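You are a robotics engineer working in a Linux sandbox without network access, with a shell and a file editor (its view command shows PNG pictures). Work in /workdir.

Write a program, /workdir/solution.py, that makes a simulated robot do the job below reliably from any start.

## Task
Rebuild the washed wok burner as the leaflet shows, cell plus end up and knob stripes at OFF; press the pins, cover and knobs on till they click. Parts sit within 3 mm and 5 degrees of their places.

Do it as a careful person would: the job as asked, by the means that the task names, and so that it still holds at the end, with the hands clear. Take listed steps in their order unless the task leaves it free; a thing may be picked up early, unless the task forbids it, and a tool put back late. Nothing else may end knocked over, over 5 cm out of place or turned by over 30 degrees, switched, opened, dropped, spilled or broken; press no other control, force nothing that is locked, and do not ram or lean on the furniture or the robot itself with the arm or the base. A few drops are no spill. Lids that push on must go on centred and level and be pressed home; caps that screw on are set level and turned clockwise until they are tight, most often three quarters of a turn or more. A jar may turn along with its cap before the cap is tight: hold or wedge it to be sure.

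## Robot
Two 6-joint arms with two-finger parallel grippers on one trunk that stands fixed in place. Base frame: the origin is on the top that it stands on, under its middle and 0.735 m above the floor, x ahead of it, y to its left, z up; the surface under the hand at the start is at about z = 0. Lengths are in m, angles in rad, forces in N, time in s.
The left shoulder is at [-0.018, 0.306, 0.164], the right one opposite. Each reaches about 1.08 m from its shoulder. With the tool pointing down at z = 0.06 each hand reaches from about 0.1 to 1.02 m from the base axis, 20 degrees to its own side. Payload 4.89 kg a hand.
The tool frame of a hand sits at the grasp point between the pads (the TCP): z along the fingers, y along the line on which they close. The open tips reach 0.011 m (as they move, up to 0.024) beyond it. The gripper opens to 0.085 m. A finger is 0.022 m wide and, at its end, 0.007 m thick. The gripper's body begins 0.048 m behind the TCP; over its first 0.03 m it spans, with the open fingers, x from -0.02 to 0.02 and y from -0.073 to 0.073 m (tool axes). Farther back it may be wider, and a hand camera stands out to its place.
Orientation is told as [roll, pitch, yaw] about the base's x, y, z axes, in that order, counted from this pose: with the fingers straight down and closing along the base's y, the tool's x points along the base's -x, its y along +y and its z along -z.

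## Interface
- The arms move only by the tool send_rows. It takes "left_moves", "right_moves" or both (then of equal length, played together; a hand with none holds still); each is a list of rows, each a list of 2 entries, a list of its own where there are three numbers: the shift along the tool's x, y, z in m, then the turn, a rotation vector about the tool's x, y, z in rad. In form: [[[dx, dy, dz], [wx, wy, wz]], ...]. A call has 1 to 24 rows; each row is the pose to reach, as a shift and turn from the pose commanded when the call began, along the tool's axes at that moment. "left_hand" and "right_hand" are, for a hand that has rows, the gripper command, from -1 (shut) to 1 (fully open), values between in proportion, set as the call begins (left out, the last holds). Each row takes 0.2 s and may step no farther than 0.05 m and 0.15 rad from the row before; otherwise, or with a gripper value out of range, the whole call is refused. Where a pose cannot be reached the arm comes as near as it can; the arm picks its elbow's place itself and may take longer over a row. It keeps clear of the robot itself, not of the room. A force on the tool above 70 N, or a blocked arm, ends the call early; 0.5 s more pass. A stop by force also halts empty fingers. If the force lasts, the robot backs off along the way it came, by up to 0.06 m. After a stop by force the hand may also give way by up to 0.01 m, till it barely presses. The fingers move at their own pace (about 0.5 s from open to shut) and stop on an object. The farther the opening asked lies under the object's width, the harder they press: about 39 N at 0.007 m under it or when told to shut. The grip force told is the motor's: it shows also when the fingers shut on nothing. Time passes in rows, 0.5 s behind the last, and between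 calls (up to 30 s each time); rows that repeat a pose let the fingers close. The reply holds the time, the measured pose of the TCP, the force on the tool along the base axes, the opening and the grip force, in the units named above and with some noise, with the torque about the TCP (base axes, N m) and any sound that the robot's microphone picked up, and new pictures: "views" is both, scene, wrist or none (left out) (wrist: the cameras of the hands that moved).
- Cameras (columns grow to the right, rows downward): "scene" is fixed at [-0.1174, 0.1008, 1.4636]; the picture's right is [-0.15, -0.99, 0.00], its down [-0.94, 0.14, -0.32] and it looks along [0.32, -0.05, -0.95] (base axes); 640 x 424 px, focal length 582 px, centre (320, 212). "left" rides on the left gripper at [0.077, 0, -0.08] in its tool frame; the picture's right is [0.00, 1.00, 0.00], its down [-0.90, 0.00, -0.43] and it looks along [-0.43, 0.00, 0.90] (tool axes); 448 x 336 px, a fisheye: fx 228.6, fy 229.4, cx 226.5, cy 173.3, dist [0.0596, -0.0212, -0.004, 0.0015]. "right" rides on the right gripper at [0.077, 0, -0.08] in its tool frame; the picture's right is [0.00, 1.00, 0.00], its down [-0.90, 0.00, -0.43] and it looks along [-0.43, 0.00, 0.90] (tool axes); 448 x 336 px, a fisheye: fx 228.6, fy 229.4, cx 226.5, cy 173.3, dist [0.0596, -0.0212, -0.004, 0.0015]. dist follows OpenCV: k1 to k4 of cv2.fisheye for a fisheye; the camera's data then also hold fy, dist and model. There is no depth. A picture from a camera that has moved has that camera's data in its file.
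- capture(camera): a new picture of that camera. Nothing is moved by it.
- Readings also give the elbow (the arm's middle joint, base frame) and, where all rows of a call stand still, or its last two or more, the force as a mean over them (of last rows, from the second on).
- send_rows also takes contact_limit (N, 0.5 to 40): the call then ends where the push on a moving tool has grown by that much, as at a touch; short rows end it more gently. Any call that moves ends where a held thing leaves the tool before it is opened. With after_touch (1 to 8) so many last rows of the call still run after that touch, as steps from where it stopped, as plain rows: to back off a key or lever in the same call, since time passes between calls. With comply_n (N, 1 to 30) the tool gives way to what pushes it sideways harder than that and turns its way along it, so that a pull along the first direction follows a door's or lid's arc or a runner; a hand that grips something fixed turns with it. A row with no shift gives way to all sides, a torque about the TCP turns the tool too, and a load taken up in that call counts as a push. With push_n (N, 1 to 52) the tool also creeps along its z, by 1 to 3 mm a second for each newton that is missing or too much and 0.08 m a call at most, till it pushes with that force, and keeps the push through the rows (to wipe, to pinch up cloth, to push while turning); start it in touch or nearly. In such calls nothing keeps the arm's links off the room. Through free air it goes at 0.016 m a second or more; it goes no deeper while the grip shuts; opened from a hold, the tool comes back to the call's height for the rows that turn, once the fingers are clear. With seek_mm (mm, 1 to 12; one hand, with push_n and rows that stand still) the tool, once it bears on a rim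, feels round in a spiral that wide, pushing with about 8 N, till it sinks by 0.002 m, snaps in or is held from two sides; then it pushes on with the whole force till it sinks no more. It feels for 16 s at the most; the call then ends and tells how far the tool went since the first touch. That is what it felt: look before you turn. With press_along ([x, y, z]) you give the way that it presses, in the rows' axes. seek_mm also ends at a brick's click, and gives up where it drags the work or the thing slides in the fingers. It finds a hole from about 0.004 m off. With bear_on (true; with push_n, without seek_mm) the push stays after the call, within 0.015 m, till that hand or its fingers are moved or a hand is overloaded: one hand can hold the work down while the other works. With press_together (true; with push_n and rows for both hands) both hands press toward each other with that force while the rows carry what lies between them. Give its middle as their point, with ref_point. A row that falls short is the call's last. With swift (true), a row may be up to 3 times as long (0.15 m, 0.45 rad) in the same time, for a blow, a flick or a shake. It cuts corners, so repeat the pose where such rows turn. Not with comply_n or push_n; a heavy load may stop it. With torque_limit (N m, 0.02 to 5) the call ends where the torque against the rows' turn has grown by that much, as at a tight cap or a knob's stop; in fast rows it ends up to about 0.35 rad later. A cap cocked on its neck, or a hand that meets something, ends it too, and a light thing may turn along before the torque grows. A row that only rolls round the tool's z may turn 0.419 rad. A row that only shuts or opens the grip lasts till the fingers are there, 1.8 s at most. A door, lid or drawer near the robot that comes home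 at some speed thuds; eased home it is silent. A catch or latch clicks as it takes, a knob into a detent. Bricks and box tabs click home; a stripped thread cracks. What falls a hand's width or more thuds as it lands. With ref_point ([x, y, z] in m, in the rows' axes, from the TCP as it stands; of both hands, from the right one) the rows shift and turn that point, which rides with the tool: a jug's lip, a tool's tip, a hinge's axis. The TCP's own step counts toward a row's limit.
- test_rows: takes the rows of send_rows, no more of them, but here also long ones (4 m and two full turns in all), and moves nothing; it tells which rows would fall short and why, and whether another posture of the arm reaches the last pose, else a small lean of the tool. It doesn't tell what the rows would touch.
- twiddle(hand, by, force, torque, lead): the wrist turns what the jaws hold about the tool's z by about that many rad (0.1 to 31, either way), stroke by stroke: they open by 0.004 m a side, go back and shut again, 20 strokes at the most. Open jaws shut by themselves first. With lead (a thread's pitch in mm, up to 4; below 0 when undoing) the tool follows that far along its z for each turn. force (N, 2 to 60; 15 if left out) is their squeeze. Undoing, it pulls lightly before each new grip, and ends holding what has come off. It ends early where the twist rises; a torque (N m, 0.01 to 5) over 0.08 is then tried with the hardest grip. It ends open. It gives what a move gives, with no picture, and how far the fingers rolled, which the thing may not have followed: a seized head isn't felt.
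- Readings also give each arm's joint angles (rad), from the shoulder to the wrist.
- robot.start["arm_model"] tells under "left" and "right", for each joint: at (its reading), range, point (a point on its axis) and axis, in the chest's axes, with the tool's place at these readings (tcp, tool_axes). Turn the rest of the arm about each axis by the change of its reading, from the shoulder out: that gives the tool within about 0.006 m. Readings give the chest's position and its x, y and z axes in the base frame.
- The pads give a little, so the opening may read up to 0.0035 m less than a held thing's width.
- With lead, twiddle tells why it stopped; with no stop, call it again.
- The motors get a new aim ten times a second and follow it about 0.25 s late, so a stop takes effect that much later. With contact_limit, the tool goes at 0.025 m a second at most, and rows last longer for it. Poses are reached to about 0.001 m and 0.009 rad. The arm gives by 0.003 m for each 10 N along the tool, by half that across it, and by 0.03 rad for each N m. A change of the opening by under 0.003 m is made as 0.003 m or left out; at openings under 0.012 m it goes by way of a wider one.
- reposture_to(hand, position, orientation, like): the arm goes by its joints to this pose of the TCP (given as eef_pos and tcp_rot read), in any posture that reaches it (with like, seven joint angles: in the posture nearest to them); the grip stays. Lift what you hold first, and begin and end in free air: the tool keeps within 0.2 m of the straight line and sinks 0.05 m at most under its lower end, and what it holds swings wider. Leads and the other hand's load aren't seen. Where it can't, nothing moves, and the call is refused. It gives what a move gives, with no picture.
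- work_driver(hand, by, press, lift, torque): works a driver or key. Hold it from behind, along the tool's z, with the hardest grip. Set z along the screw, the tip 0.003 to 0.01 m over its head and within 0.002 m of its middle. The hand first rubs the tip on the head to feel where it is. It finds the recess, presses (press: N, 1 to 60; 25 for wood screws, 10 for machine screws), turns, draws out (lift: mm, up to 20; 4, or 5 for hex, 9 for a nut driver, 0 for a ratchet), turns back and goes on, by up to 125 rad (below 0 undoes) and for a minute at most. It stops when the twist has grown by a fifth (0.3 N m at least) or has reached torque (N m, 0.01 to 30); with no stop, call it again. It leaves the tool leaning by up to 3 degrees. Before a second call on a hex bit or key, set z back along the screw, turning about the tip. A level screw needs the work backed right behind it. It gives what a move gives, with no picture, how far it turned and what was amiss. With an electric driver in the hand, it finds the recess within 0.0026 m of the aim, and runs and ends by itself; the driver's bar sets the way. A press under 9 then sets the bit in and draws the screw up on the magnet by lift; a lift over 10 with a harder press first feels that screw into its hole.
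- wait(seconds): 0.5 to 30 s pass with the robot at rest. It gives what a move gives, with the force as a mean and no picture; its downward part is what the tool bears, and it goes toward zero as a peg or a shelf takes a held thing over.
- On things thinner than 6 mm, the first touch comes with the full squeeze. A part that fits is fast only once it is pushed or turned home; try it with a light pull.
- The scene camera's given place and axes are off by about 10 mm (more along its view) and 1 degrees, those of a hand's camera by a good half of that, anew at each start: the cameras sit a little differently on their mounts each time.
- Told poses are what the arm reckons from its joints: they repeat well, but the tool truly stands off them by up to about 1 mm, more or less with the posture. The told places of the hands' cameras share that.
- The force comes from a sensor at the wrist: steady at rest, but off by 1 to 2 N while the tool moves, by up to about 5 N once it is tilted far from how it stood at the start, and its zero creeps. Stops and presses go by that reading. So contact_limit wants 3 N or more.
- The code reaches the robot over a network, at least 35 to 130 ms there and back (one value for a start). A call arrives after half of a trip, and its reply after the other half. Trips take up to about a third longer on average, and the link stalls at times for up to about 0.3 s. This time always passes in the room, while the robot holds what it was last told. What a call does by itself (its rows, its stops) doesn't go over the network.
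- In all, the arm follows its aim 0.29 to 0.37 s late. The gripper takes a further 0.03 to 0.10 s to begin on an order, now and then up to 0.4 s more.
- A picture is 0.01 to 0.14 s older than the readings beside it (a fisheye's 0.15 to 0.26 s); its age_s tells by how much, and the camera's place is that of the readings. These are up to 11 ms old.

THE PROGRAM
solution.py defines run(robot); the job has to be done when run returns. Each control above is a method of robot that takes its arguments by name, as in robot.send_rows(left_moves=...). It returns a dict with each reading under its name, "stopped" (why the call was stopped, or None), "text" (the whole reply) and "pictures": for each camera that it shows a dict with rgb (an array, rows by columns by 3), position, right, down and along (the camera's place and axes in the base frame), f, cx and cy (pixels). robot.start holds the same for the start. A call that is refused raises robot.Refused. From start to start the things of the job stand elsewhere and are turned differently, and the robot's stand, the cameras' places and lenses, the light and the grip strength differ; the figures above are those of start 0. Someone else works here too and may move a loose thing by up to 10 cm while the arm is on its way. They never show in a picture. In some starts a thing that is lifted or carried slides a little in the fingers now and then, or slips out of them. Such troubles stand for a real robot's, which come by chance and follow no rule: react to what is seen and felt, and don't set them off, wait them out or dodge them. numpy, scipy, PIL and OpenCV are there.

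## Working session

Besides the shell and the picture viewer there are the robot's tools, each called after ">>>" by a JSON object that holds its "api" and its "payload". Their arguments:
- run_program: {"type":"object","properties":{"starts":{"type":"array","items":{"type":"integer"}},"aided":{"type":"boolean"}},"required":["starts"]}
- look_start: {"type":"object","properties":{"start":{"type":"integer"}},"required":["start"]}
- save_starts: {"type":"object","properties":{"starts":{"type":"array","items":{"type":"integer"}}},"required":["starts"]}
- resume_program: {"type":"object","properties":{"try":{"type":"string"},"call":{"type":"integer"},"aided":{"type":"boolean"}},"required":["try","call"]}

Start 0 reads:
t: 0.0
left_eef_pos: [0.4737, -0.0269, 0.2861]
left_tcp_rot: [0.0, 0.001, -0.004]
left_wrist_force: [0.0, 0.0, 0.0]
left_wrist_torque: [0.0, 0.0, 0.0]
left_width: 0.0851
left_grip_force: 0.0
left_joint angles: [0.602, 0.25, 0.0, 1.442, 1.691, 1.571, 0.599]
left_elbow: [0.143, 0.3549, 0.5761]
right_eef_pos: [0.3434, -0.4442, 0.3373]
right_tcp_rot: [-0.004, -0.002, 0.0]
right_wrist_force: [0.0, 0.0, 0.0]
right_wrist_torque: [0.0, 0.0, 0.0]
right_width: 0.0851
right_grip_force: 0.1
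right_joint angles: [-0.572, -0.59, 0.0, 2.002, 1.415, 1.573, -0.574]
right_elbow: [-0.1349, -0.2859, 0.5169]
chest position: [0.0, -0.0001, 0.164]
chest axes: [[1.0, -0.0002, 0.0], [0.0002, 1.0, 0.0], [0.0, 0.0, 1.0]]
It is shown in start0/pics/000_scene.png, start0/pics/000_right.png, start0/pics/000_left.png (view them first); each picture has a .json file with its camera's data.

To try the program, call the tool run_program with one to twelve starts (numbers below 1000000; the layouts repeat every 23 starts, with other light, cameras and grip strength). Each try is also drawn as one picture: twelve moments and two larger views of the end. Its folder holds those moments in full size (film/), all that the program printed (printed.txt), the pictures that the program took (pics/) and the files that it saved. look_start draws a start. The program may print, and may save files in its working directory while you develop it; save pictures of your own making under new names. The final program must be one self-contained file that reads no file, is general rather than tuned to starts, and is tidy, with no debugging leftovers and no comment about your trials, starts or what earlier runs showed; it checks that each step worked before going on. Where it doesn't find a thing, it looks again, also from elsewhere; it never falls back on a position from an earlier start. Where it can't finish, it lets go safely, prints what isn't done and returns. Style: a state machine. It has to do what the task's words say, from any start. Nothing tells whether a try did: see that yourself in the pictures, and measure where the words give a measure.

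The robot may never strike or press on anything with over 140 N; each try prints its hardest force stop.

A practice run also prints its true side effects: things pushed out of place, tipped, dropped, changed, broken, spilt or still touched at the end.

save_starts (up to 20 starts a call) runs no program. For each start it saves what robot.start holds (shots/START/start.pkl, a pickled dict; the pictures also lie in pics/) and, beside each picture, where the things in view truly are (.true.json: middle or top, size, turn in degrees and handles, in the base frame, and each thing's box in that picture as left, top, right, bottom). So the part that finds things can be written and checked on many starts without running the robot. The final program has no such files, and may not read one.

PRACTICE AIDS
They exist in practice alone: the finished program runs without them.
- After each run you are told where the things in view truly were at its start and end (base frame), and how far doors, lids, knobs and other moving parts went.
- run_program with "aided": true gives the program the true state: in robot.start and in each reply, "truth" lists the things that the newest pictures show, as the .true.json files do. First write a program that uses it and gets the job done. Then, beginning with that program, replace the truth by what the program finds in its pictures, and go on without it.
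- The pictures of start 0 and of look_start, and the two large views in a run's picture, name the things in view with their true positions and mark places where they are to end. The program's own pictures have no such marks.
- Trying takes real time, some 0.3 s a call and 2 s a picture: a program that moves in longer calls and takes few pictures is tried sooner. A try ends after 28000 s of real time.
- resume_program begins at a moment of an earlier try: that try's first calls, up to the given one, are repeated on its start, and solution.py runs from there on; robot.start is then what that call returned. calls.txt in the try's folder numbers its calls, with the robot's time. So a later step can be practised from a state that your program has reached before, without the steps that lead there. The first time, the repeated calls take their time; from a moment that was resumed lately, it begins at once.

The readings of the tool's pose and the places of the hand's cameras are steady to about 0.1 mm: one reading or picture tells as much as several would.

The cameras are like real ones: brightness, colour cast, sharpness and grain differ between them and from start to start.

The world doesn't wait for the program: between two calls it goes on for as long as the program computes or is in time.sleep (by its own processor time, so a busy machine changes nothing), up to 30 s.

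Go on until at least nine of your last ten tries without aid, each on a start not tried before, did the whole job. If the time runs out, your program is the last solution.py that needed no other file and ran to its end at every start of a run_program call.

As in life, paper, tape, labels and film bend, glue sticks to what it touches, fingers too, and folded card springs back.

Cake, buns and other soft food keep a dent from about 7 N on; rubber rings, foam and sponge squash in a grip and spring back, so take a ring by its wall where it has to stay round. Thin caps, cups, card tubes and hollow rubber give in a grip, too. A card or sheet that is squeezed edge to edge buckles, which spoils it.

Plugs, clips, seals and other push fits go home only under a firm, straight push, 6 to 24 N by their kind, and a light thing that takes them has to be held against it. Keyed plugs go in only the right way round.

```bash
cd /workdir; ls -laR . | head -50; cat start0/pics/*.json; nproc; free -g; python3 -c "import cv2, scipy, numpy; print(cv2.__version__, scipy.__version__, numpy.__version__)"
```

```text
.:
total 16
drwxr-xr-x  4 agent agent 4096 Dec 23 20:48 .
drwxr-xr-x 22 root  root  4096 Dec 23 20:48 ..
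drwxr-xr-x  2 agent agent 4096 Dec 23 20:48 pics
drwxr-xr-x  3 agent agent 4096 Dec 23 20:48 start0

./pics:
total 8
drwxr-xr-x 2 agent agent 4096 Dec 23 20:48 .
drwxr-xr-x 4 agent agent 4096 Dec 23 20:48 ..

./start0:
total 12
drwxr-xr-x 3 agent agent 4096 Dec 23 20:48 .
drwxr-xr-x 4 agent agent 4096 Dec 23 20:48 ..
drwxr-xr-x 2 agent agent 4096 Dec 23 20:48 pics

./start0/pics:
total 892
drwxr-xr-x 2 agent agent   4096 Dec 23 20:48 .
drwxr-xr-x 3 agent agent   4096 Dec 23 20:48 ..
-rw-r--r-- 1 agent agent    266 Jan  1  1970 000_left.json
-rw-r--r-- 1 agent agent 228154 Jan  1  1970 000_left.png
-rw-r--r-- 1 agent agent    273 Jan  1  1970 000_right.json
-rw-r--r-- 1 agent agent 242965 Jan  1  1970 000_right.png
-rw-r--r-- 1 agent agent    198 Jan  1  1970 000_scene.json
-rw-r--r-- 1 agent agent 416660 Jan  1  1970 000_scene.png
{"position": [0.3971, -0.0268, 0.3657], "right": [0.0018, 1.0, 0.0008], "down": [0.9029, -0.002, 0.4299], "along": [0.43, 0.0, -0.9029], "f": 228.6, "cx": 226.5, "cy": 173.3, "fy": 229.4, "dist": [0.0596, -0.0212, -0.004, 0.0015], "model": "fisheye", "age_s": 0.228}{"position": [0.2666, -0.4442, 0.4169], "right": [-0.0013, 1.0, -0.0028], "down": [0.9018, 0.0024, 0.4322], "along": [0.4322, -0.0019, -0.9018], "f": 228.6, "cx": 226.5, "cy": 173.3, "fy": 229.4, "dist": [0.0596, -0.0212, -0.004, 0.0015], "model": "fisheye", "age_s": 0.18}{"position": [-0.1174, 0.1008, 1.4636], "right": [-0.1498, -0.9887, 0.0], "down": [-0.9365, 0.1419, -0.3206], "along": [0.317, -0.048, -0.9472], "f": 582.5, "cx": 320.0, "cy": 212.0, "age_s": 0.056}2
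               total        used        free      shared  buff/cache   available
Mem:               3           0           3           0           0           3
Swap:              0           0           0
4.12.0 1.16.1 2.3.5
```

View /workdir/start0/pics/000_scene.png

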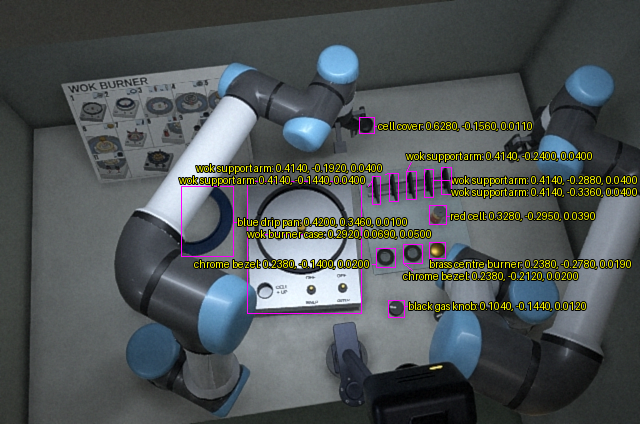

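View /workdir/start0/pics/000_left.png

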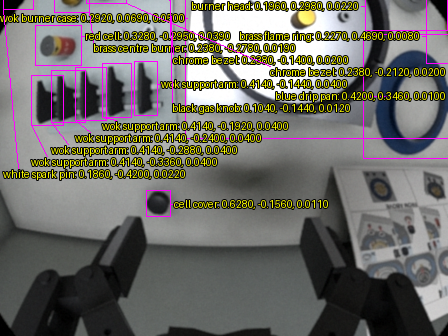

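View /workdir/start0/pics/000_right.png

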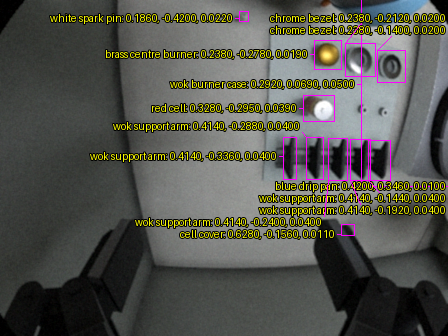

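>>> {"api": "save_starts", "payload": {"starts": [0,1,2,3,4,5,6,7,8,9,10,11]}}

```text
shots/0: start.pkl, pics/000_scene.true.json, pics/000_right.true.json, pics/000_left.true.json
shots/1: start.pkl, pics/000_scene.true.json, pics/000_right.true.json, pics/000_left.true.json
shots/2: start.pkl, pics/000_scene.true.json, pics/000_right.true.json, pics/000_left.true.json
shots/3: start.pkl, pics/000_scene.true.json, pics/000_right.true.json, pics/000_left.true.json
shots/4: start.pkl, pics/000_scene.true.json, pics/000_right.true.json, pics/000_left.true.json
shots/5: start.pkl, pics/000_scene.true.json, pics/000_right.true.json, pics/000_left.true.json
shots/6: start.pkl, pics/000_scene.true.json, pics/000_right.true.json, pics/000_left.true.json
shots/7: start.pkl, pics/000_scene.true.json, pics/000_right.true.json, pics/000_left.true.json
shots/8: start.pkl, pics/000_scene.true.json, pics/000_right.true.json, pics/000_left.true.json
shots/9: start.pkl, pics/000_scene.true.json, pics/000_right.true.json, pics/000_left.true.json
shots/10: start.pkl, pics/000_scene.true.json, pics/000_right.true.json, pics/000_left.true.json
shots/11: start.pkl, pics/000_scene.true.json, pics/000_right.true.json, pics/000_left.true.json
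```

>>> {"api": "look_start", "payload": {"start": 1}}

```text
t: 0.0
left_eef_pos: [0.5767, 0.2299, 0.3264]
left_tcp_rot: [0.0, 0.0, 0.0]
left_wrist_force: [0.0, 0.0, 0.0]
left_wrist_torque: [0.0, 0.0, 0.0]
left_width: 0.0853
left_grip_force: 0.0
left_joint angles: [0.106, 0.099, 0.0, 1.517, 1.616, 1.571, 0.106]
left_elbow: [0.1019, 0.4089, 0.587]
right_eef_pos: [0.5047, -0.245, 0.2941]
right_tcp_rot: [0.0, 0.0, 0.0]
right_wrist_force: [0.0, 0.0, 0.0]
right_wrist_torque: [0.0, 0.0, 0.0]
right_width: 0.0853
right_grip_force: 0.1
right_joint angles: [0.091, -0.07, 0.0, 1.773, 1.705, 1.571, 0.091]
right_elbow: [0.03, -0.4158, 0.5881]
chest position: [-0.0, 0.0002, 0.1639]
chest axes: [[1.0, -0.0002, 0.0], [0.0002, 1.0, 0.0], [0.0, 0.0, 1.0]]
head pan, tilt: [0.206, 1.089]
pictures: runs/002_start1/pics/000_scene.png, runs/002_start1/pics/000_right.png, runs/002_start1/pics/000_left.png
```

```bash
cd /workdir; ls -R shots/0 runs; cat shots/0/pics/000_scene.true.json; echo; python3 -c "
import pickle
s=pickle.load(open('shots/0/start.pkl','rb'))
for k,v in s.items():
    if k=='pictures':
        for c,p in v.items(): print(c,{a:(b.shape if a=='rgb' else b) for a,b in p.items()})
    else: print(k,':',v)
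"
```

```text
runs:
002_start1

runs/002_start1:
pics

runs/002_start1/pics:
000_left.json
000_left.png
000_right.json
000_right.png
000_scene.json
000_scene.png

shots/0:
pics
start.pkl

shots/0/pics:
000_left.json
000_left.png
000_left.true.json
000_right.json
000_right.png
000_right.true.json
000_scene.json
000_scene.png
000_scene.true.json
{"time_s": 0.0, "things": [{"name": "wok burner case", "centre": [0.292, 0.069, 0.05], "size": [0.27, 0.32, 0.1], "yaw": -95.0, "tilt": 0, "foot_top_z": [0.0, 0.1], "box": [247, 181, 361, 313]}, {"name": "blue drip pan", "centre": [0.42, 0.346, 0.01], "size": [0.212, 0.212, 0.02], "yaw": -92.0, "tilt": 0, "foot_top_z": [0.0, 0.02], "box": [181, 186, 233, 256]}, {"name": "burner head", "centre": [0.196, 0.298, 0.022], "size": [0.1, 0.1, 0.044], "yaw": -72.0, "tilt": 0, "foot_top_z": [0.0, 0.044]}, {"name": "brass flame ring", "centre": [0.227, 0.469, 0.008], "size": [0.104, 0.104, 0.016], "yaw": -112.0, "tilt": 0, "foot_top_z": [0.0, 0.016]}, {"name": "brass centre burner", "centre": [0.238, -0.278, 0.019], "size": [0.04, 0.04, 0.022], "yaw": -62.0, "tilt": 0, "foot_top_z": [0.008, 0.03], "box": [429, 242, 445, 258]}, {"name": "red cell", "centre": [0.328, -0.295, 0.039], "size": [0.033, 0.033, 0.061], "yaw": -90.0, "tilt": 0, "foot_top_z": [0.008, 0.069], "box": [429, 205, 446, 224]}, {"name": "wok support arm", "centre": [0.414, -0.144, 0.04], "size": [0.072, 0.006, 0.057], "yaw": 0.0, "tilt": 0, "foot_top_z": [0.011, 0.068], "box": [372, 176, 380, 204]}, {"name": "wok support arm", "centre": [0.414, -0.192, 0.04], "size": [0.072, 0.006, 0.057], "yaw": 0.0, "tilt": 0, "foot_top_z": [0.011, 0.068], "box": [389, 173, 398, 201]}, {"name": "wok support arm", "centre": [0.414, -0.24, 0.04], "size": [0.072, 0.006, 0.057], "yaw": 0.0, "tilt":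 0, "foot_top_z": [0.011, 0.068], "box": [406, 171, 416, 199]}, {"name": "wok support arm", "centre": [0.414, -0.288, 0.04], "size": [0.072, 0.006, 0.057], "yaw": 0.0, "tilt": 0, "foot_top_z": [0.011, 0.068], "box": [424, 169, 433, 197]}, {"name": "wok support arm", "centre": [0.414, -0.336, 0.04], "size": [0.072, 0.006, 0.057], "yaw": 0.0, "tilt": 0, "foot_top_z": [0.011, 0.068], "box": [441, 167, 451, 194]}, {"name": "chrome bezel", "centre": [0.238, -0.14, 0.02], "size": [0.048, 0.048, 0.009], "yaw": -90.0, "tilt": 0, "foot_top_z": [0.015, 0.024], "box": [376, 248, 395, 267]}, {"name": "chrome bezel", "centre": [0.238, -0.212, 0.02], "size": [0.048, 0.048, 0.009], "yaw": -90.0, "tilt": 0, "foot_top_z": [0.015, 0.024], "box": [403, 244, 422, 263]}, {"name": "cell cover", "centre": [0.628, -0.156, 0.011], "size": [0.043, 0.043, 0.021], "yaw": -20.0, "tilt": 0, "foot_top_z": [0.0, 0.021], "box": [359, 117, 374, 133]}, {"name": "white spark pin", "centre": [0.186, -0.42, 0.022], "size": [0.012, 0.012, 0.043], "yaw": -110.0, "tilt": 0, "foot_top_z": [0.0, 0.043]}, {"name": "black gas knob", "centre": [0.104, -0.144, 0.012], "size": [0.038, 0.038, 0.024], "yaw": -15.0, "tilt": 0, "foot_top_z": [0.0, 0.024], "box": [388, 300, 404, 317]}]}
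stopped : None
text : t: 0.0
left_eef_pos: [0.4737, -0.0269, 0.2861]
left_tcp_rot: [0.0, 0.001, -0.004]
left_wrist_force: [0.0, 0.0, 0.0]
left_wrist_torque: [0.0, 0.0, 0.0]
left_width: 0.0851
left_grip_force: 0.0
left_joint angles: [0.602, 0.25, 0.0, 1.442, 1.691, 1.571, 0.599]
left_elbow: [0.143, 0.3549, 0.5761]
right_eef_pos: [0.3434, -0.4442, 0.3373]
right_tcp_rot: [-0.004, -0.002, 0.0]
right_wrist_force: [0.0, 0.0, 0.0]
right_wrist_torque: [0.0, 0.0, 0.0]
right_width: 0.0851
right_grip_force: 0.1
right_joint angles: [-0.572, -0.59, 0.0, 2.002, 1.415, 1.573, -0.574]
right_elbow: [-0.1349, -0.2859, 0.5169]
chest position: [0.0, -0.0001, 0.164]
chest axes: [[1.0, -0.0002, 0.0], [0.0002, 1.0, 0.0], [0.0, 0.0, 1.0]]
t : 0.0
left_eef_pos : [0.4737, -0.0269, 0.2861]
left_tcp_rot : [0.0, 0.001, -0.004]
left_wrist_force : [0.0, 0.0, 0.0]
left_wrist_torque : [0.0, 0.0, 0.0]
left_width : 0.0851
left_grip_force : 0.0
left_joint angles : [0.602, 0.25, 0.0, 1.442, 1.691, 1.571, 0.599]
left_elbow : [0.143, 0.3549, 0.5761]
right_eef_pos : [0.3434, -0.4442, 0.3373]
right_tcp_rot : [-0.004, -0.002, 0.0]
right_wrist_force : [0.0, 0.0, 0.0]
right_wrist_torque : [0.0, 0.0, 0.0]
right_width : 0.0851
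right_grip_force : 0.1
right_joint angles : [-0.572, -0.59, 0.0, 2.002, 1.415, 1.573, -0.574]
right_elbow : [-0.1349, -0.2859, 0.5169]
chest position : [0.0, -0.0001, 0.164]
chest axes : [[1.0, -0.0002, 0.0], [0.0002, 1.0, 0.0], [0.0, 0.0, 1.0]]
scene {'position': array([-0.1174,  0.1008,  1.4636]), 'right': array([-0.1498, -0.9887,  0.    ]), 'down': array([-0.9365,  0.1419, -0.3206]), 'along': array([ 0.317 , -0.048 , -0.9472]), 'f': 582.5, 'cx': 320.0, 'cy': 212.0, 'age_s': 0.056, 'rgb': (424, 640, 3)}
right {'position': array([ 0.2666, -0.4442,  0.4169]), 'right': array([-0.0013,  1.    , -0.0028]), 'down': array([0.9018, 0.0024, 0.4322]), 'along': array([ 0.4322, -0.0019, -0.9018]), 'f': 228.6, 'cx': 226.5, 'cy': 173.3, 'fy': 229.4, 'dist': array([ 0.0596, -0.0212, -0.004 ,  0.0015]), 'model': 'fisheye', 'age_s': 0.18, 'rgb': (336, 448, 3)}
left {'position': array([ 0.3971, -0.0268,  0.3657]), 'right': array([1.8e-03, 1.0e+00, 8.0e-04]), 'down': array([ 0.9029, -0.002 ,  0.4299]), 'along': array([ 0.43  ,  0.    , -0.9029]), 'f': 228.6, 'cx': 226.5, 'cy': 173.3, 'fy': 229.4, 'dist': array([ 0.0596, -0.0212, -0.004 ,  0.0015]), 'model': 'fisheye', 'age_s': 0.228, 'rgb': (336, 448, 3)}
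arm_model : {'left': {'at': [0.60179, 0.25011, 0.0, 1.44199, 1.6907, 1.57027, 0.59935], 'range': [[-2.96706, 2.96706], [-1.65806, 1.95477], [0.0, 0.0], [0.03491, 2.86234], [-1.15192, 4.76475], [-2.96706, 2.96706], [-3.05433, 3.05433]], 'point': [[0.06, 0.42, 0.0], [-0.0181, 0.3062, 0.0], [-0.0181, 0.3062, 0.0], [0.1427, 0.3547, 0.4118], [0.4635, 0.1344, 0.3644], [0.3916, 0.0297, 0.3644], [0.4739, -0.0268, 0.2643]], 'axis': [[0.0, 0.0, -1.0], [0.5661, 0.8244, 0.0], [0.0, 0.0, 0.0], [0.5661, 0.8244, 0.0], [-0.5661, -0.8244, 0.0], [0.8244, -0.5661, -0.0013], [0.0013, -0.0003, 1.0]], 'slides': [False, False, False, False, False, False, False], 'tcp': [0.4737, -0.0268, 0.1222], 'tool_axes': [[-1.0, 0.0024, 0.0013], [0.0024, 1.0, 0.0003], [-0.0013, 0.0003, -1.0]]}, 'right': {'at': [-0.57317, -0.58992, 0.0, 2.00259, 1.41546, 1.57254, -0.57386], 'range': [[-2.96706, 2.96706], [-1.65806, 1.95477], [0.0, 0.0], [0.03491, 2.86234], [-1.15192, 4.76475], [-2.96706, 2.96706], [-3.05433, 3.05433]], 'point': [[0.06, -0.42, 0.0], [0.1348, -0.3041, 0.0], [0.1348, -0.3041, 0.0], [-0.1348, -0.2859, 0.3532], [0.1904, -0.4958, 0.415], [0.2593, -0.3891, 0.415], [0.3434, -0.4437, 0.3152]], 'axis': [[0.0, 0.0, 1.0], [0.5423, 0.8402, 0.0], [0.0, 0.0, 0.0], [0.5423, 0.8402, 0.0], [-0.5423, -0.8402, 0.0], [-0.8402, 0.5423, -0.0029], [0.0014, -0.0031, -1.0]], 'slides': [False, False, False, False, False, False, False], 'tcp': [0.3436, -0.4441, 0.1732], 'tool_axes': [[-1.0, -0.0007, -0.0014], [-0.0007, 1.0, -0.0031], [0.0014, -0.0031, -1.0]]}}
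```

View /workdir/runs/002_start1/pics/000_scene.png

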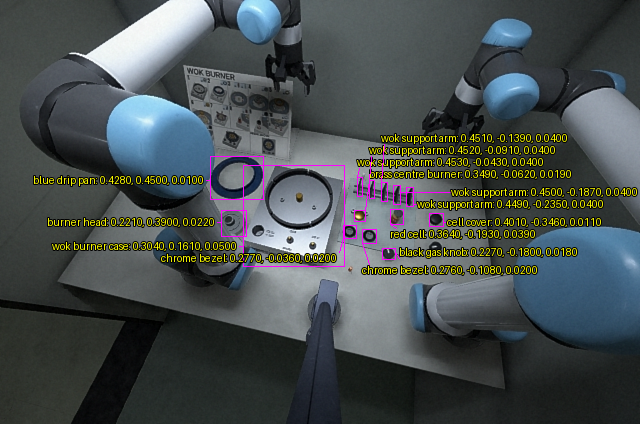

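```bash
cd /workdir; python3 -c "
import pickle, numpy as np, cv2, json
ims=[]
for i in range(12):
    s=pickle.load(open(f'shots/{i}/start.pkl','rb'))
    p=s['pictures']['scene']
    print(i,{a:(b.shape if a=='rgb' else np.round(b,3) if not isinstance(b,str) else b) for a,b in p.items()}, [k for k in s if 'head' in k], s['left_eef_pos'], s['right_eef_pos'], s['chest position'])
    for c in ['left','right']:
        p=s['pictures'][c]
        print('   ',c,p['rgb'].shape,p['f'],p['cx'],p['cy'],p.get('fy'),p.get('dist'))
    im=np.zeros((480,640,3),np.uint8); r=s['pictures']['scene']['rgb']; im[:r.shape[0],:r.shape[1]]=r[:480,:640]
    ims.append(im[:,:,::-1])
cv2.imwrite('pics/m0.png',np.vstack([np.hstack(ims[i:i+3]) for i in (0,3)]))
cv2.imwrite('pics/m1.png',np.vstack([np.hstack(ims[i:i+3]) for i in (6,9)]))
"
```

```text
0 {'position': array([-0.117,  0.101,  1.464]), 'right': array([-0.15 , -0.989,  0.   ]), 'down': array([-0.936,  0.142, -0.321]), 'along': array([ 0.317, -0.048, -0.947]), 'f': np.float64(582.5), 'cx': np.float64(320.0), 'cy': np.float64(212.0), 'age_s': np.float64(0.056), 'rgb': (424, 640, 3)} [] [0.4737, -0.0269, 0.2861] [0.3434, -0.4442, 0.3373] [0.0, -0.0001, 0.164]
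    left (336, 448, 3) 228.6 226.5 173.3 229.4 [ 0.0596 -0.0212 -0.004   0.0015]
    right (336, 448, 3) 228.6 226.5 173.3 229.4 [ 0.0596 -0.0212 -0.004   0.0015]
1 {'position': array([-0.091,  0.014,  0.832]), 'right': array([ 0.204, -0.979,  0.   ]), 'down': array([-0.868, -0.181, -0.463]), 'along': array([ 0.453,  0.095, -0.886]), 'f': np.float64(247.6), 'cx': np.float64(320.0), 'cy': np.float64(212.0), 'age_s': np.float64(0.106), 'rgb': (424, 640, 3)} ['head pan, tilt'] [0.5767, 0.2299, 0.3264] [0.5047, -0.245, 0.2941] [-0.0, 0.0002, 0.1639]
    left (336, 448, 3) 228.6 226.5 173.3 229.4 [ 0.0596 -0.0212 -0.004   0.0015]
    right (336, 448, 3) 228.6 226.5 173.3 229.4 [ 0.0596 -0.0212 -0.004   0.0015]
2 {'position': array([-0.093, -0.018,  0.83 ]), 'right': array([-0.264, -0.965,  0.   ]), 'down': array([-0.86 ,  0.235, -0.452]), 'along': array([ 0.436, -0.119, -0.892]), 'f': np.float64(274.3), 'cx': np.float64(320.0), 'cy': np.float64(212.0), 'age_s': np.float64(0.041), 'rgb': (424, 640, 3)} ['head pan, tilt'] [0.3881, -0.0268, 0.345] [0.1467, -0.6629, 0.3233] [-0.0, 0.0, 0.164]
    left (336, 448, 3) 228.6 226.5 173.3 229.4 [ 0.0596 -0.0212 -0.004   0.0015]
    right (336, 448, 3) 228.6 226.5 173.3 229.4 [ 0.0596 -0.0212 -0.004   0.0015]
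3 {'position': array([-0.096, -0.012,  0.827]), 'right': array([-0.188, -0.982,  0.   ]), 'down': array([-0.899,  0.172, -0.402]), 'along': array([ 0.395, -0.076, -0.916]), 'f': np.float64(303.8), 'cx': np.float64(320.0), 'cy': np.float64(212.0), 'age_s': np.float64(0.032), 'rgb': (424, 640, 3)} ['head pan, tilt'] [0.3844, -0.0533, 0.3655] [0.15, -0.6663, 0.3755] [-0.0001, 0.0001, 0.164]
    left (336, 448, 3) 228.6 226.5 173.3 229.4 [ 0.0596 -0.0212 -0.004   0.0015]
    right (336, 448, 3) 228.6 226.5 173.3 229.4 [ 0.0596 -0.0212 -0.004   0.0015]
4 {'position': array([-0.092, -0.013,  0.83 ]), 'right': array([-0.194, -0.981,  0.   ]), 'down': array([-0.876,  0.173, -0.45 ]), 'along': array([ 0.441, -0.087, -0.893]), 'f': np.float64(265.8), 'cx': np.float64(320.0), 'cy': np.float64(212.0), 'age_s': np.float64(0.029), 'rgb': (424, 640, 3)} ['head pan, tilt'] [0.3836, -0.0617, 0.3703] [0.1386, -0.6581, 0.3762] [-0.0, -0.0001, 0.164]
    left (336, 448, 3) 228.6 226.5 173.3 229.4 [ 0.0596 -0.0212 -0.004   0.0015]
    right (336, 448, 3) 228.6 226.5 173.3 229.4 [ 0.0596 -0.0212 -0.004   0.0015]
5 {'position': array([-0.407,  0.681,  1.078]), 'right': array([-0.692, -0.722,  0.   ]), 'down': array([-0.488,  0.467, -0.738]), 'along': array([ 0.532, -0.51 , -0.675]), 'f': np.float64(582.5), 'cx': np.float64(320.0), 'cy': np.float64(212.0), 'age_s': np.float64(0.106), 'rgb': (424, 640, 3)} [] [0.5597, -0.0345, 0.3385] [0.2701, -0.6604, 0.322] [0.0, -0.0001, 0.164]
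    left (336, 448, 3) 228.6 226.5 173.3 229.4 [ 0.0596 -0.0212 -0.004   0.0015]
    right (336, 448, 3) 228.6 226.5 173.3 229.4 [ 0.0596 -0.0212 -0.004   0.0015]
6 {'position': array([-0.003,  0.252,  1.209]), 'right': array([-0.455, -0.891,  0.   ]), 'down': array([-0.825,  0.422, -0.376]), 'along': array([ 0.335, -0.171, -0.926]), 'f': np.float64(421.4), 'cx': np.float64(320.0), 'cy': np.float64(212.0), 'age_s': np.float64(0.097), 'rgb': (424, 640, 3)} [] [0.5581, 0.0588, 0.38] [0.5808, -0.4952, 0.3272] [0.0, -0.0, 0.1643]
    left (336, 448, 3) 228.6 226.5 173.3 229.4 [ 0.0596 -0.0212 -0.004   0.0015]
    right (336, 448, 3) 228.6 226.5 173.3 229.4 [ 0.0596 -0.0212 -0.004   0.0015]
7 {'position': array([-0.34 ,  0.736,  0.716]), 'right': array([-0.688, -0.726,  0.   ]), 'down': array([-0.425,  0.403, -0.81 ]), 'along': array([ 0.588, -0.558, -0.586]), 'f': np.float64(455.3), 'cx': np.float64(320.0), 'cy': np.float64(212.0), 'age_s': np.float64(0.042), 'rgb': (424, 640, 3)} [] [0.5609, -0.0053, 0.353] [0.3781, -0.5374, 0.3349] [0.0001, 0.0001, 0.1643]
    left (336, 448, 3) 228.6 226.5 173.3 229.4 [ 0.0596 -0.0212 -0.004   0.0015]
    right (336, 448, 3) 228.6 226.5 173.3 229.4 [ 0.0596 -0.0212 -0.004   0.0015]
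8 {'position': array([ 0.02 , -0.133,  1.096]), 'right': array([ 0.435, -0.9  ,  0.   ]), 'down': array([-0.839, -0.405, -0.362]), 'along': array([ 0.326,  0.158, -0.932]), 'f': np.float64(415.5), 'cx': np.float64(320.0), 'cy': np.float64(212.0), 'age_s': np.float64(0.117), 'rgb': (424, 640, 3)} [] [0.5287, 0.1867, 0.3546] [0.5223, -0.3004, 0.3046] [-0.0002, -0.0, 0.1639]
    left (336, 448, 3) 228.6 226.5 173.3 229.4 [ 0.0596 -0.0212 -0.004   0.0015]
    right (336, 448, 3) 228.6 226.5 173.3 229.4 [ 0.0596 -0.0212 -0.004   0.0015]
9 {'position': array([-0.005, -0.137,  1.17 ]), 'right': array([ 0.3  , -0.954,  0.   ]), 'down': array([-0.891, -0.28 , -0.358]), 'along': array([ 0.341,  0.107, -0.934]), 'f': np.float64(582.5), 'cx': np.float64(320.0), 'cy': np.float64(212.0), 'age_s': np.float64(0.035), 'rgb': (424, 640, 3)} [] [0.5921, -0.0459, 0.279] [0.4277, -0.4721, 0.3655] [0.0001, 0.0, 0.1642]
    left (336, 448, 3) 228.6 226.5 173.3 229.4 [ 0.0596 -0.0212 -0.004   0.0015]
    right (336, 448, 3) 228.6 226.5 173.3 229.4 [ 0.0596 -0.0212 -0.004   0.0015]
10 {'position': array([-0.12 ,  0.105,  1.487]), 'right': array([-0.081, -0.997,  0.   ]), 'down': array([-0.955,  0.077, -0.286]), 'along': array([ 0.285, -0.023, -0.958]), 'f': np.float64(582.5), 'cx': np.float64(320.0), 'cy': np.float64(212.0), 'age_s': np.float64(0.064), 'rgb': (424, 640, 3)} [] [0.552, 0.099, 0.2801] [0.3883, -0.4047, 0.2877] [-0.0003, 0.0, 0.1641]
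    left (336, 448, 3) 228.6 226.5 173.3 229.4 [ 0.0596 -0.0212 -0.004   0.0015]
    right (336, 448, 3) 228.6 226.5 173.3 229.4 [ 0.0596 -0.0212 -0.004   0.0015]
11 {'position': array([-0.089, -0.311,  1.004]), 'right': array([ 0.651, -0.759,  0.   ]), 'down': array([-0.64 , -0.548, -0.539]), 'along': array([ 0.409,  0.35 , -0.842]), 'f': np.float64(431.8), 'cx': np.float64(320.0), 'cy': np.float64(212.0), 'age_s': np.float64(0.126), 'rgb': (424, 640, 3)} [] [0.572, 0.1878, 0.3299] [0.4508, -0.3333, 0.3329] [0.0, -0.0001, 0.1641]
    left (336, 448, 3) 228.6 226.5 173.3 229.4 [ 0.0596 -0.0212 -0.004   0.0015]
    right (336, 448, 3) 228.6 226.5 173.3 229.4 [ 0.0596 -0.0212 -0.004   0.0015]
```

View /workdir/pics/m0.png

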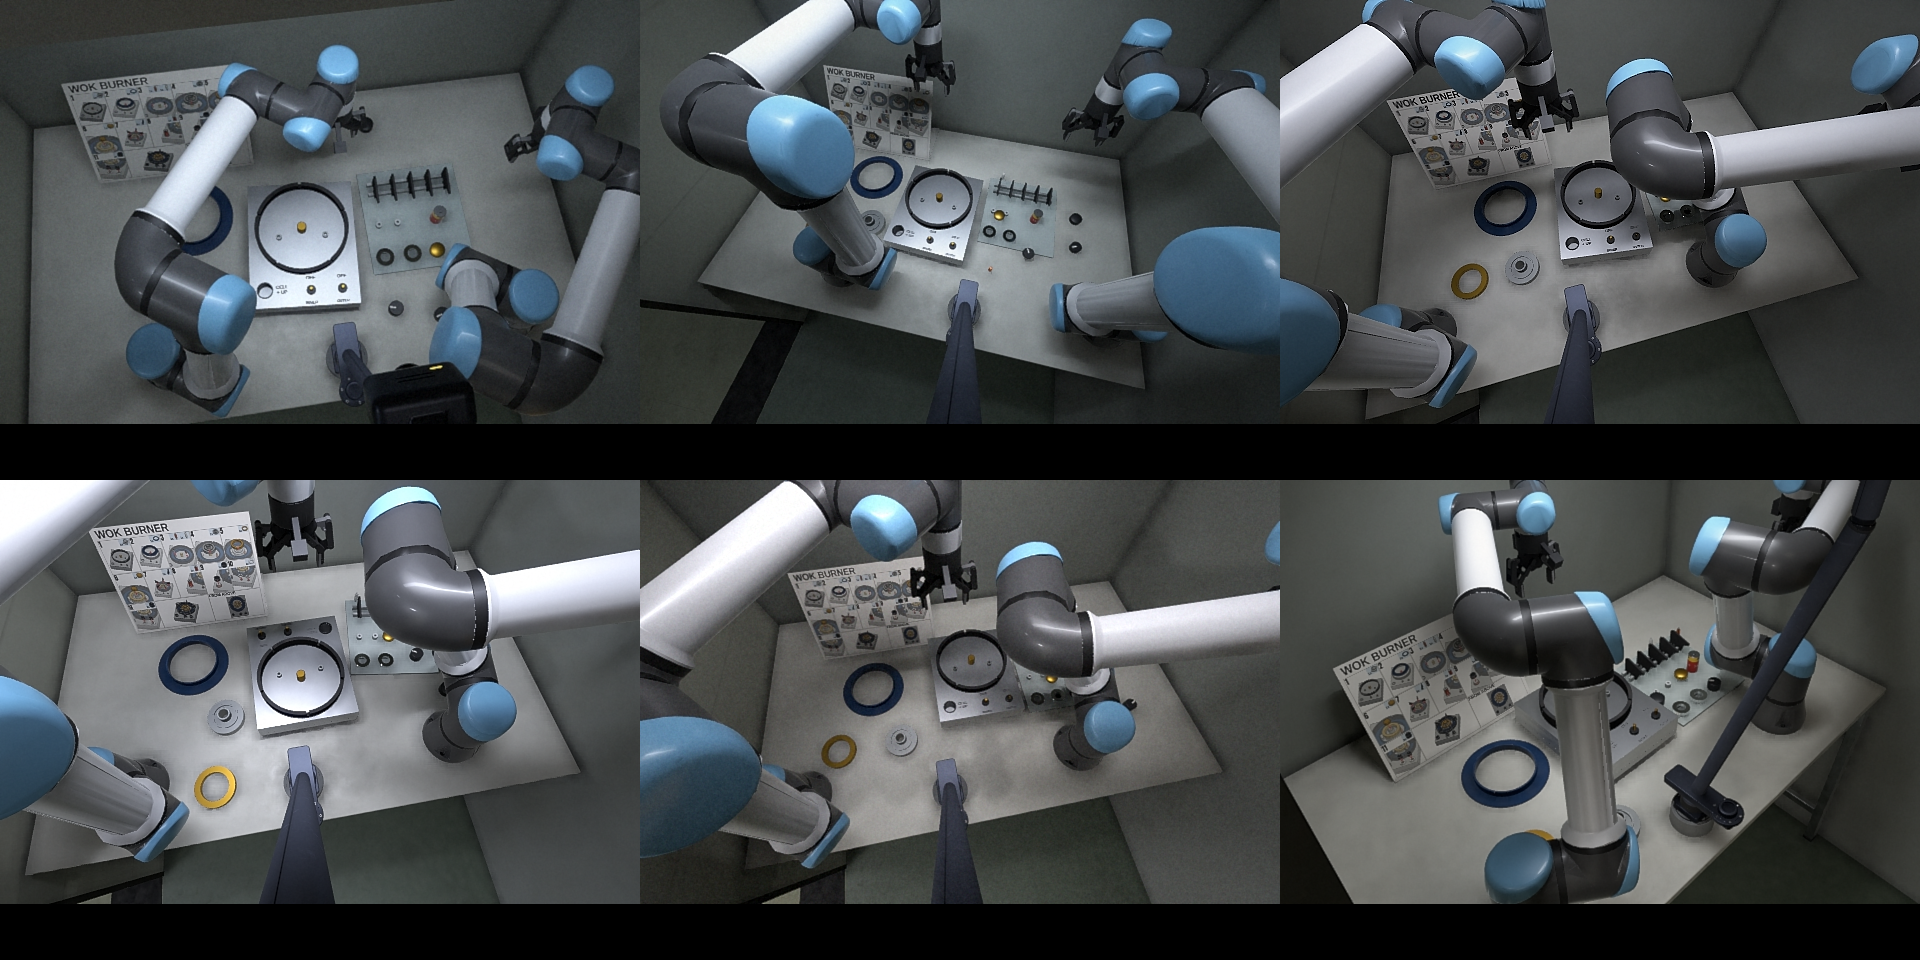

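View /workdir/pics/m1.png

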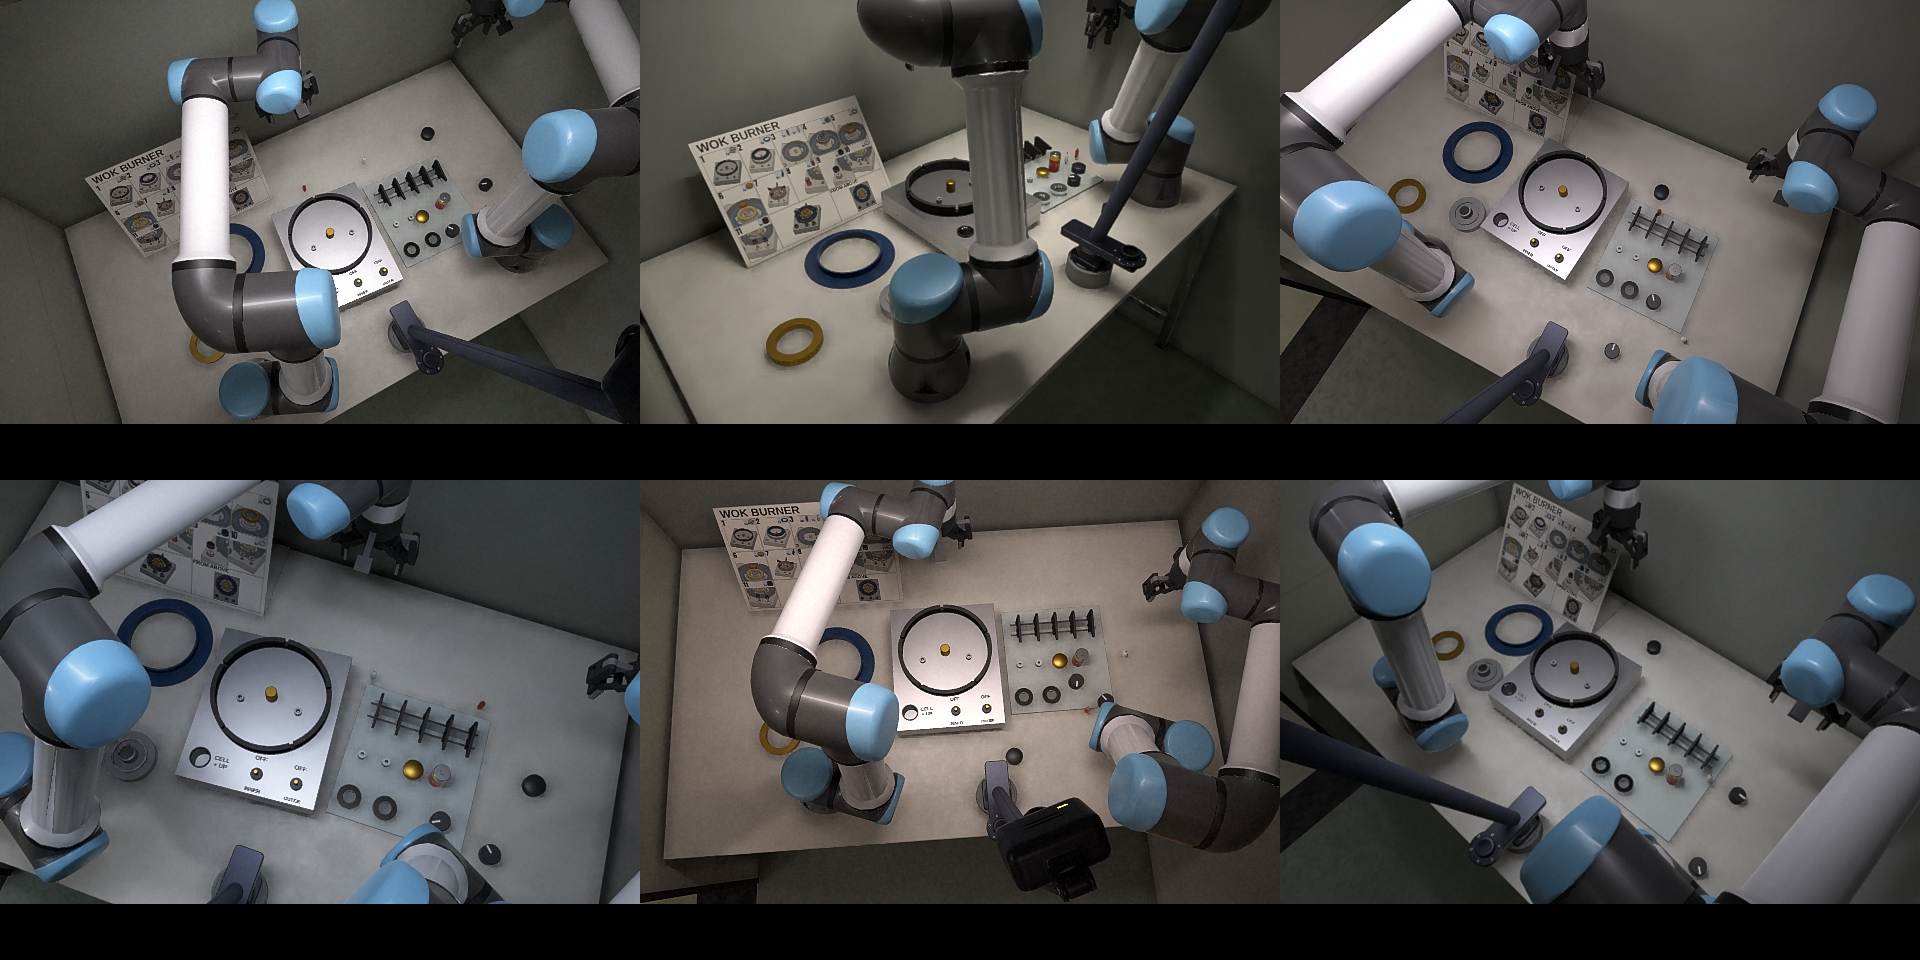

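>>> {"api": "save_starts", "payload": {"starts": [12,13,14,15,16,17,18,19,20,21,22,23,24,25]}}

```text
shots/12: start.pkl, pics/000_scene.true.json, pics/000_right.true.json, pics/000_left.true.json
shots/13: start.pkl, pics/000_scene.true.json, pics/000_right.true.json, pics/000_left.true.json
shots/14: start.pkl, pics/000_scene.true.json, pics/000_right.true.json, pics/000_left.true.json
shots/15: start.pkl, pics/000_scene.true.json, pics/000_right.true.json, pics/000_left.true.json
shots/16: start.pkl, pics/000_scene.true.json, pics/000_right.true.json, pics/000_left.true.json
shots/17: start.pkl, pics/000_scene.true.json, pics/000_right.true.json, pics/000_left.true.json
shots/18: start.pkl, pics/000_scene.true.json, pics/000_right.true.json, pics/000_left.true.json
shots/19: start.pkl, pics/000_scene.true.json, pics/000_right.true.json, pics/000_left.true.json
shots/20: start.pkl, pics/000_scene.true.json, pics/000_right.true.json, pics/000_left.true.json
shots/21: start.pkl, pics/000_scene.true.json, pics/000_right.true.json, pics/000_left.true.json
shots/22: start.pkl, pics/000_scene.true.json, pics/000_right.true.json, pics/000_left.true.json
shots/23: start.pkl, pics/000_scene.true.json, pics/000_right.true.json, pics/000_left.true.json
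shots/24: start.pkl, pics/000_scene.true.json, pics/000_right.true.json, pics/000_left.true.json
shots/25: start.pkl, pics/000_scene.true.json, pics/000_right.true.json, pics/000_left.true.json
```

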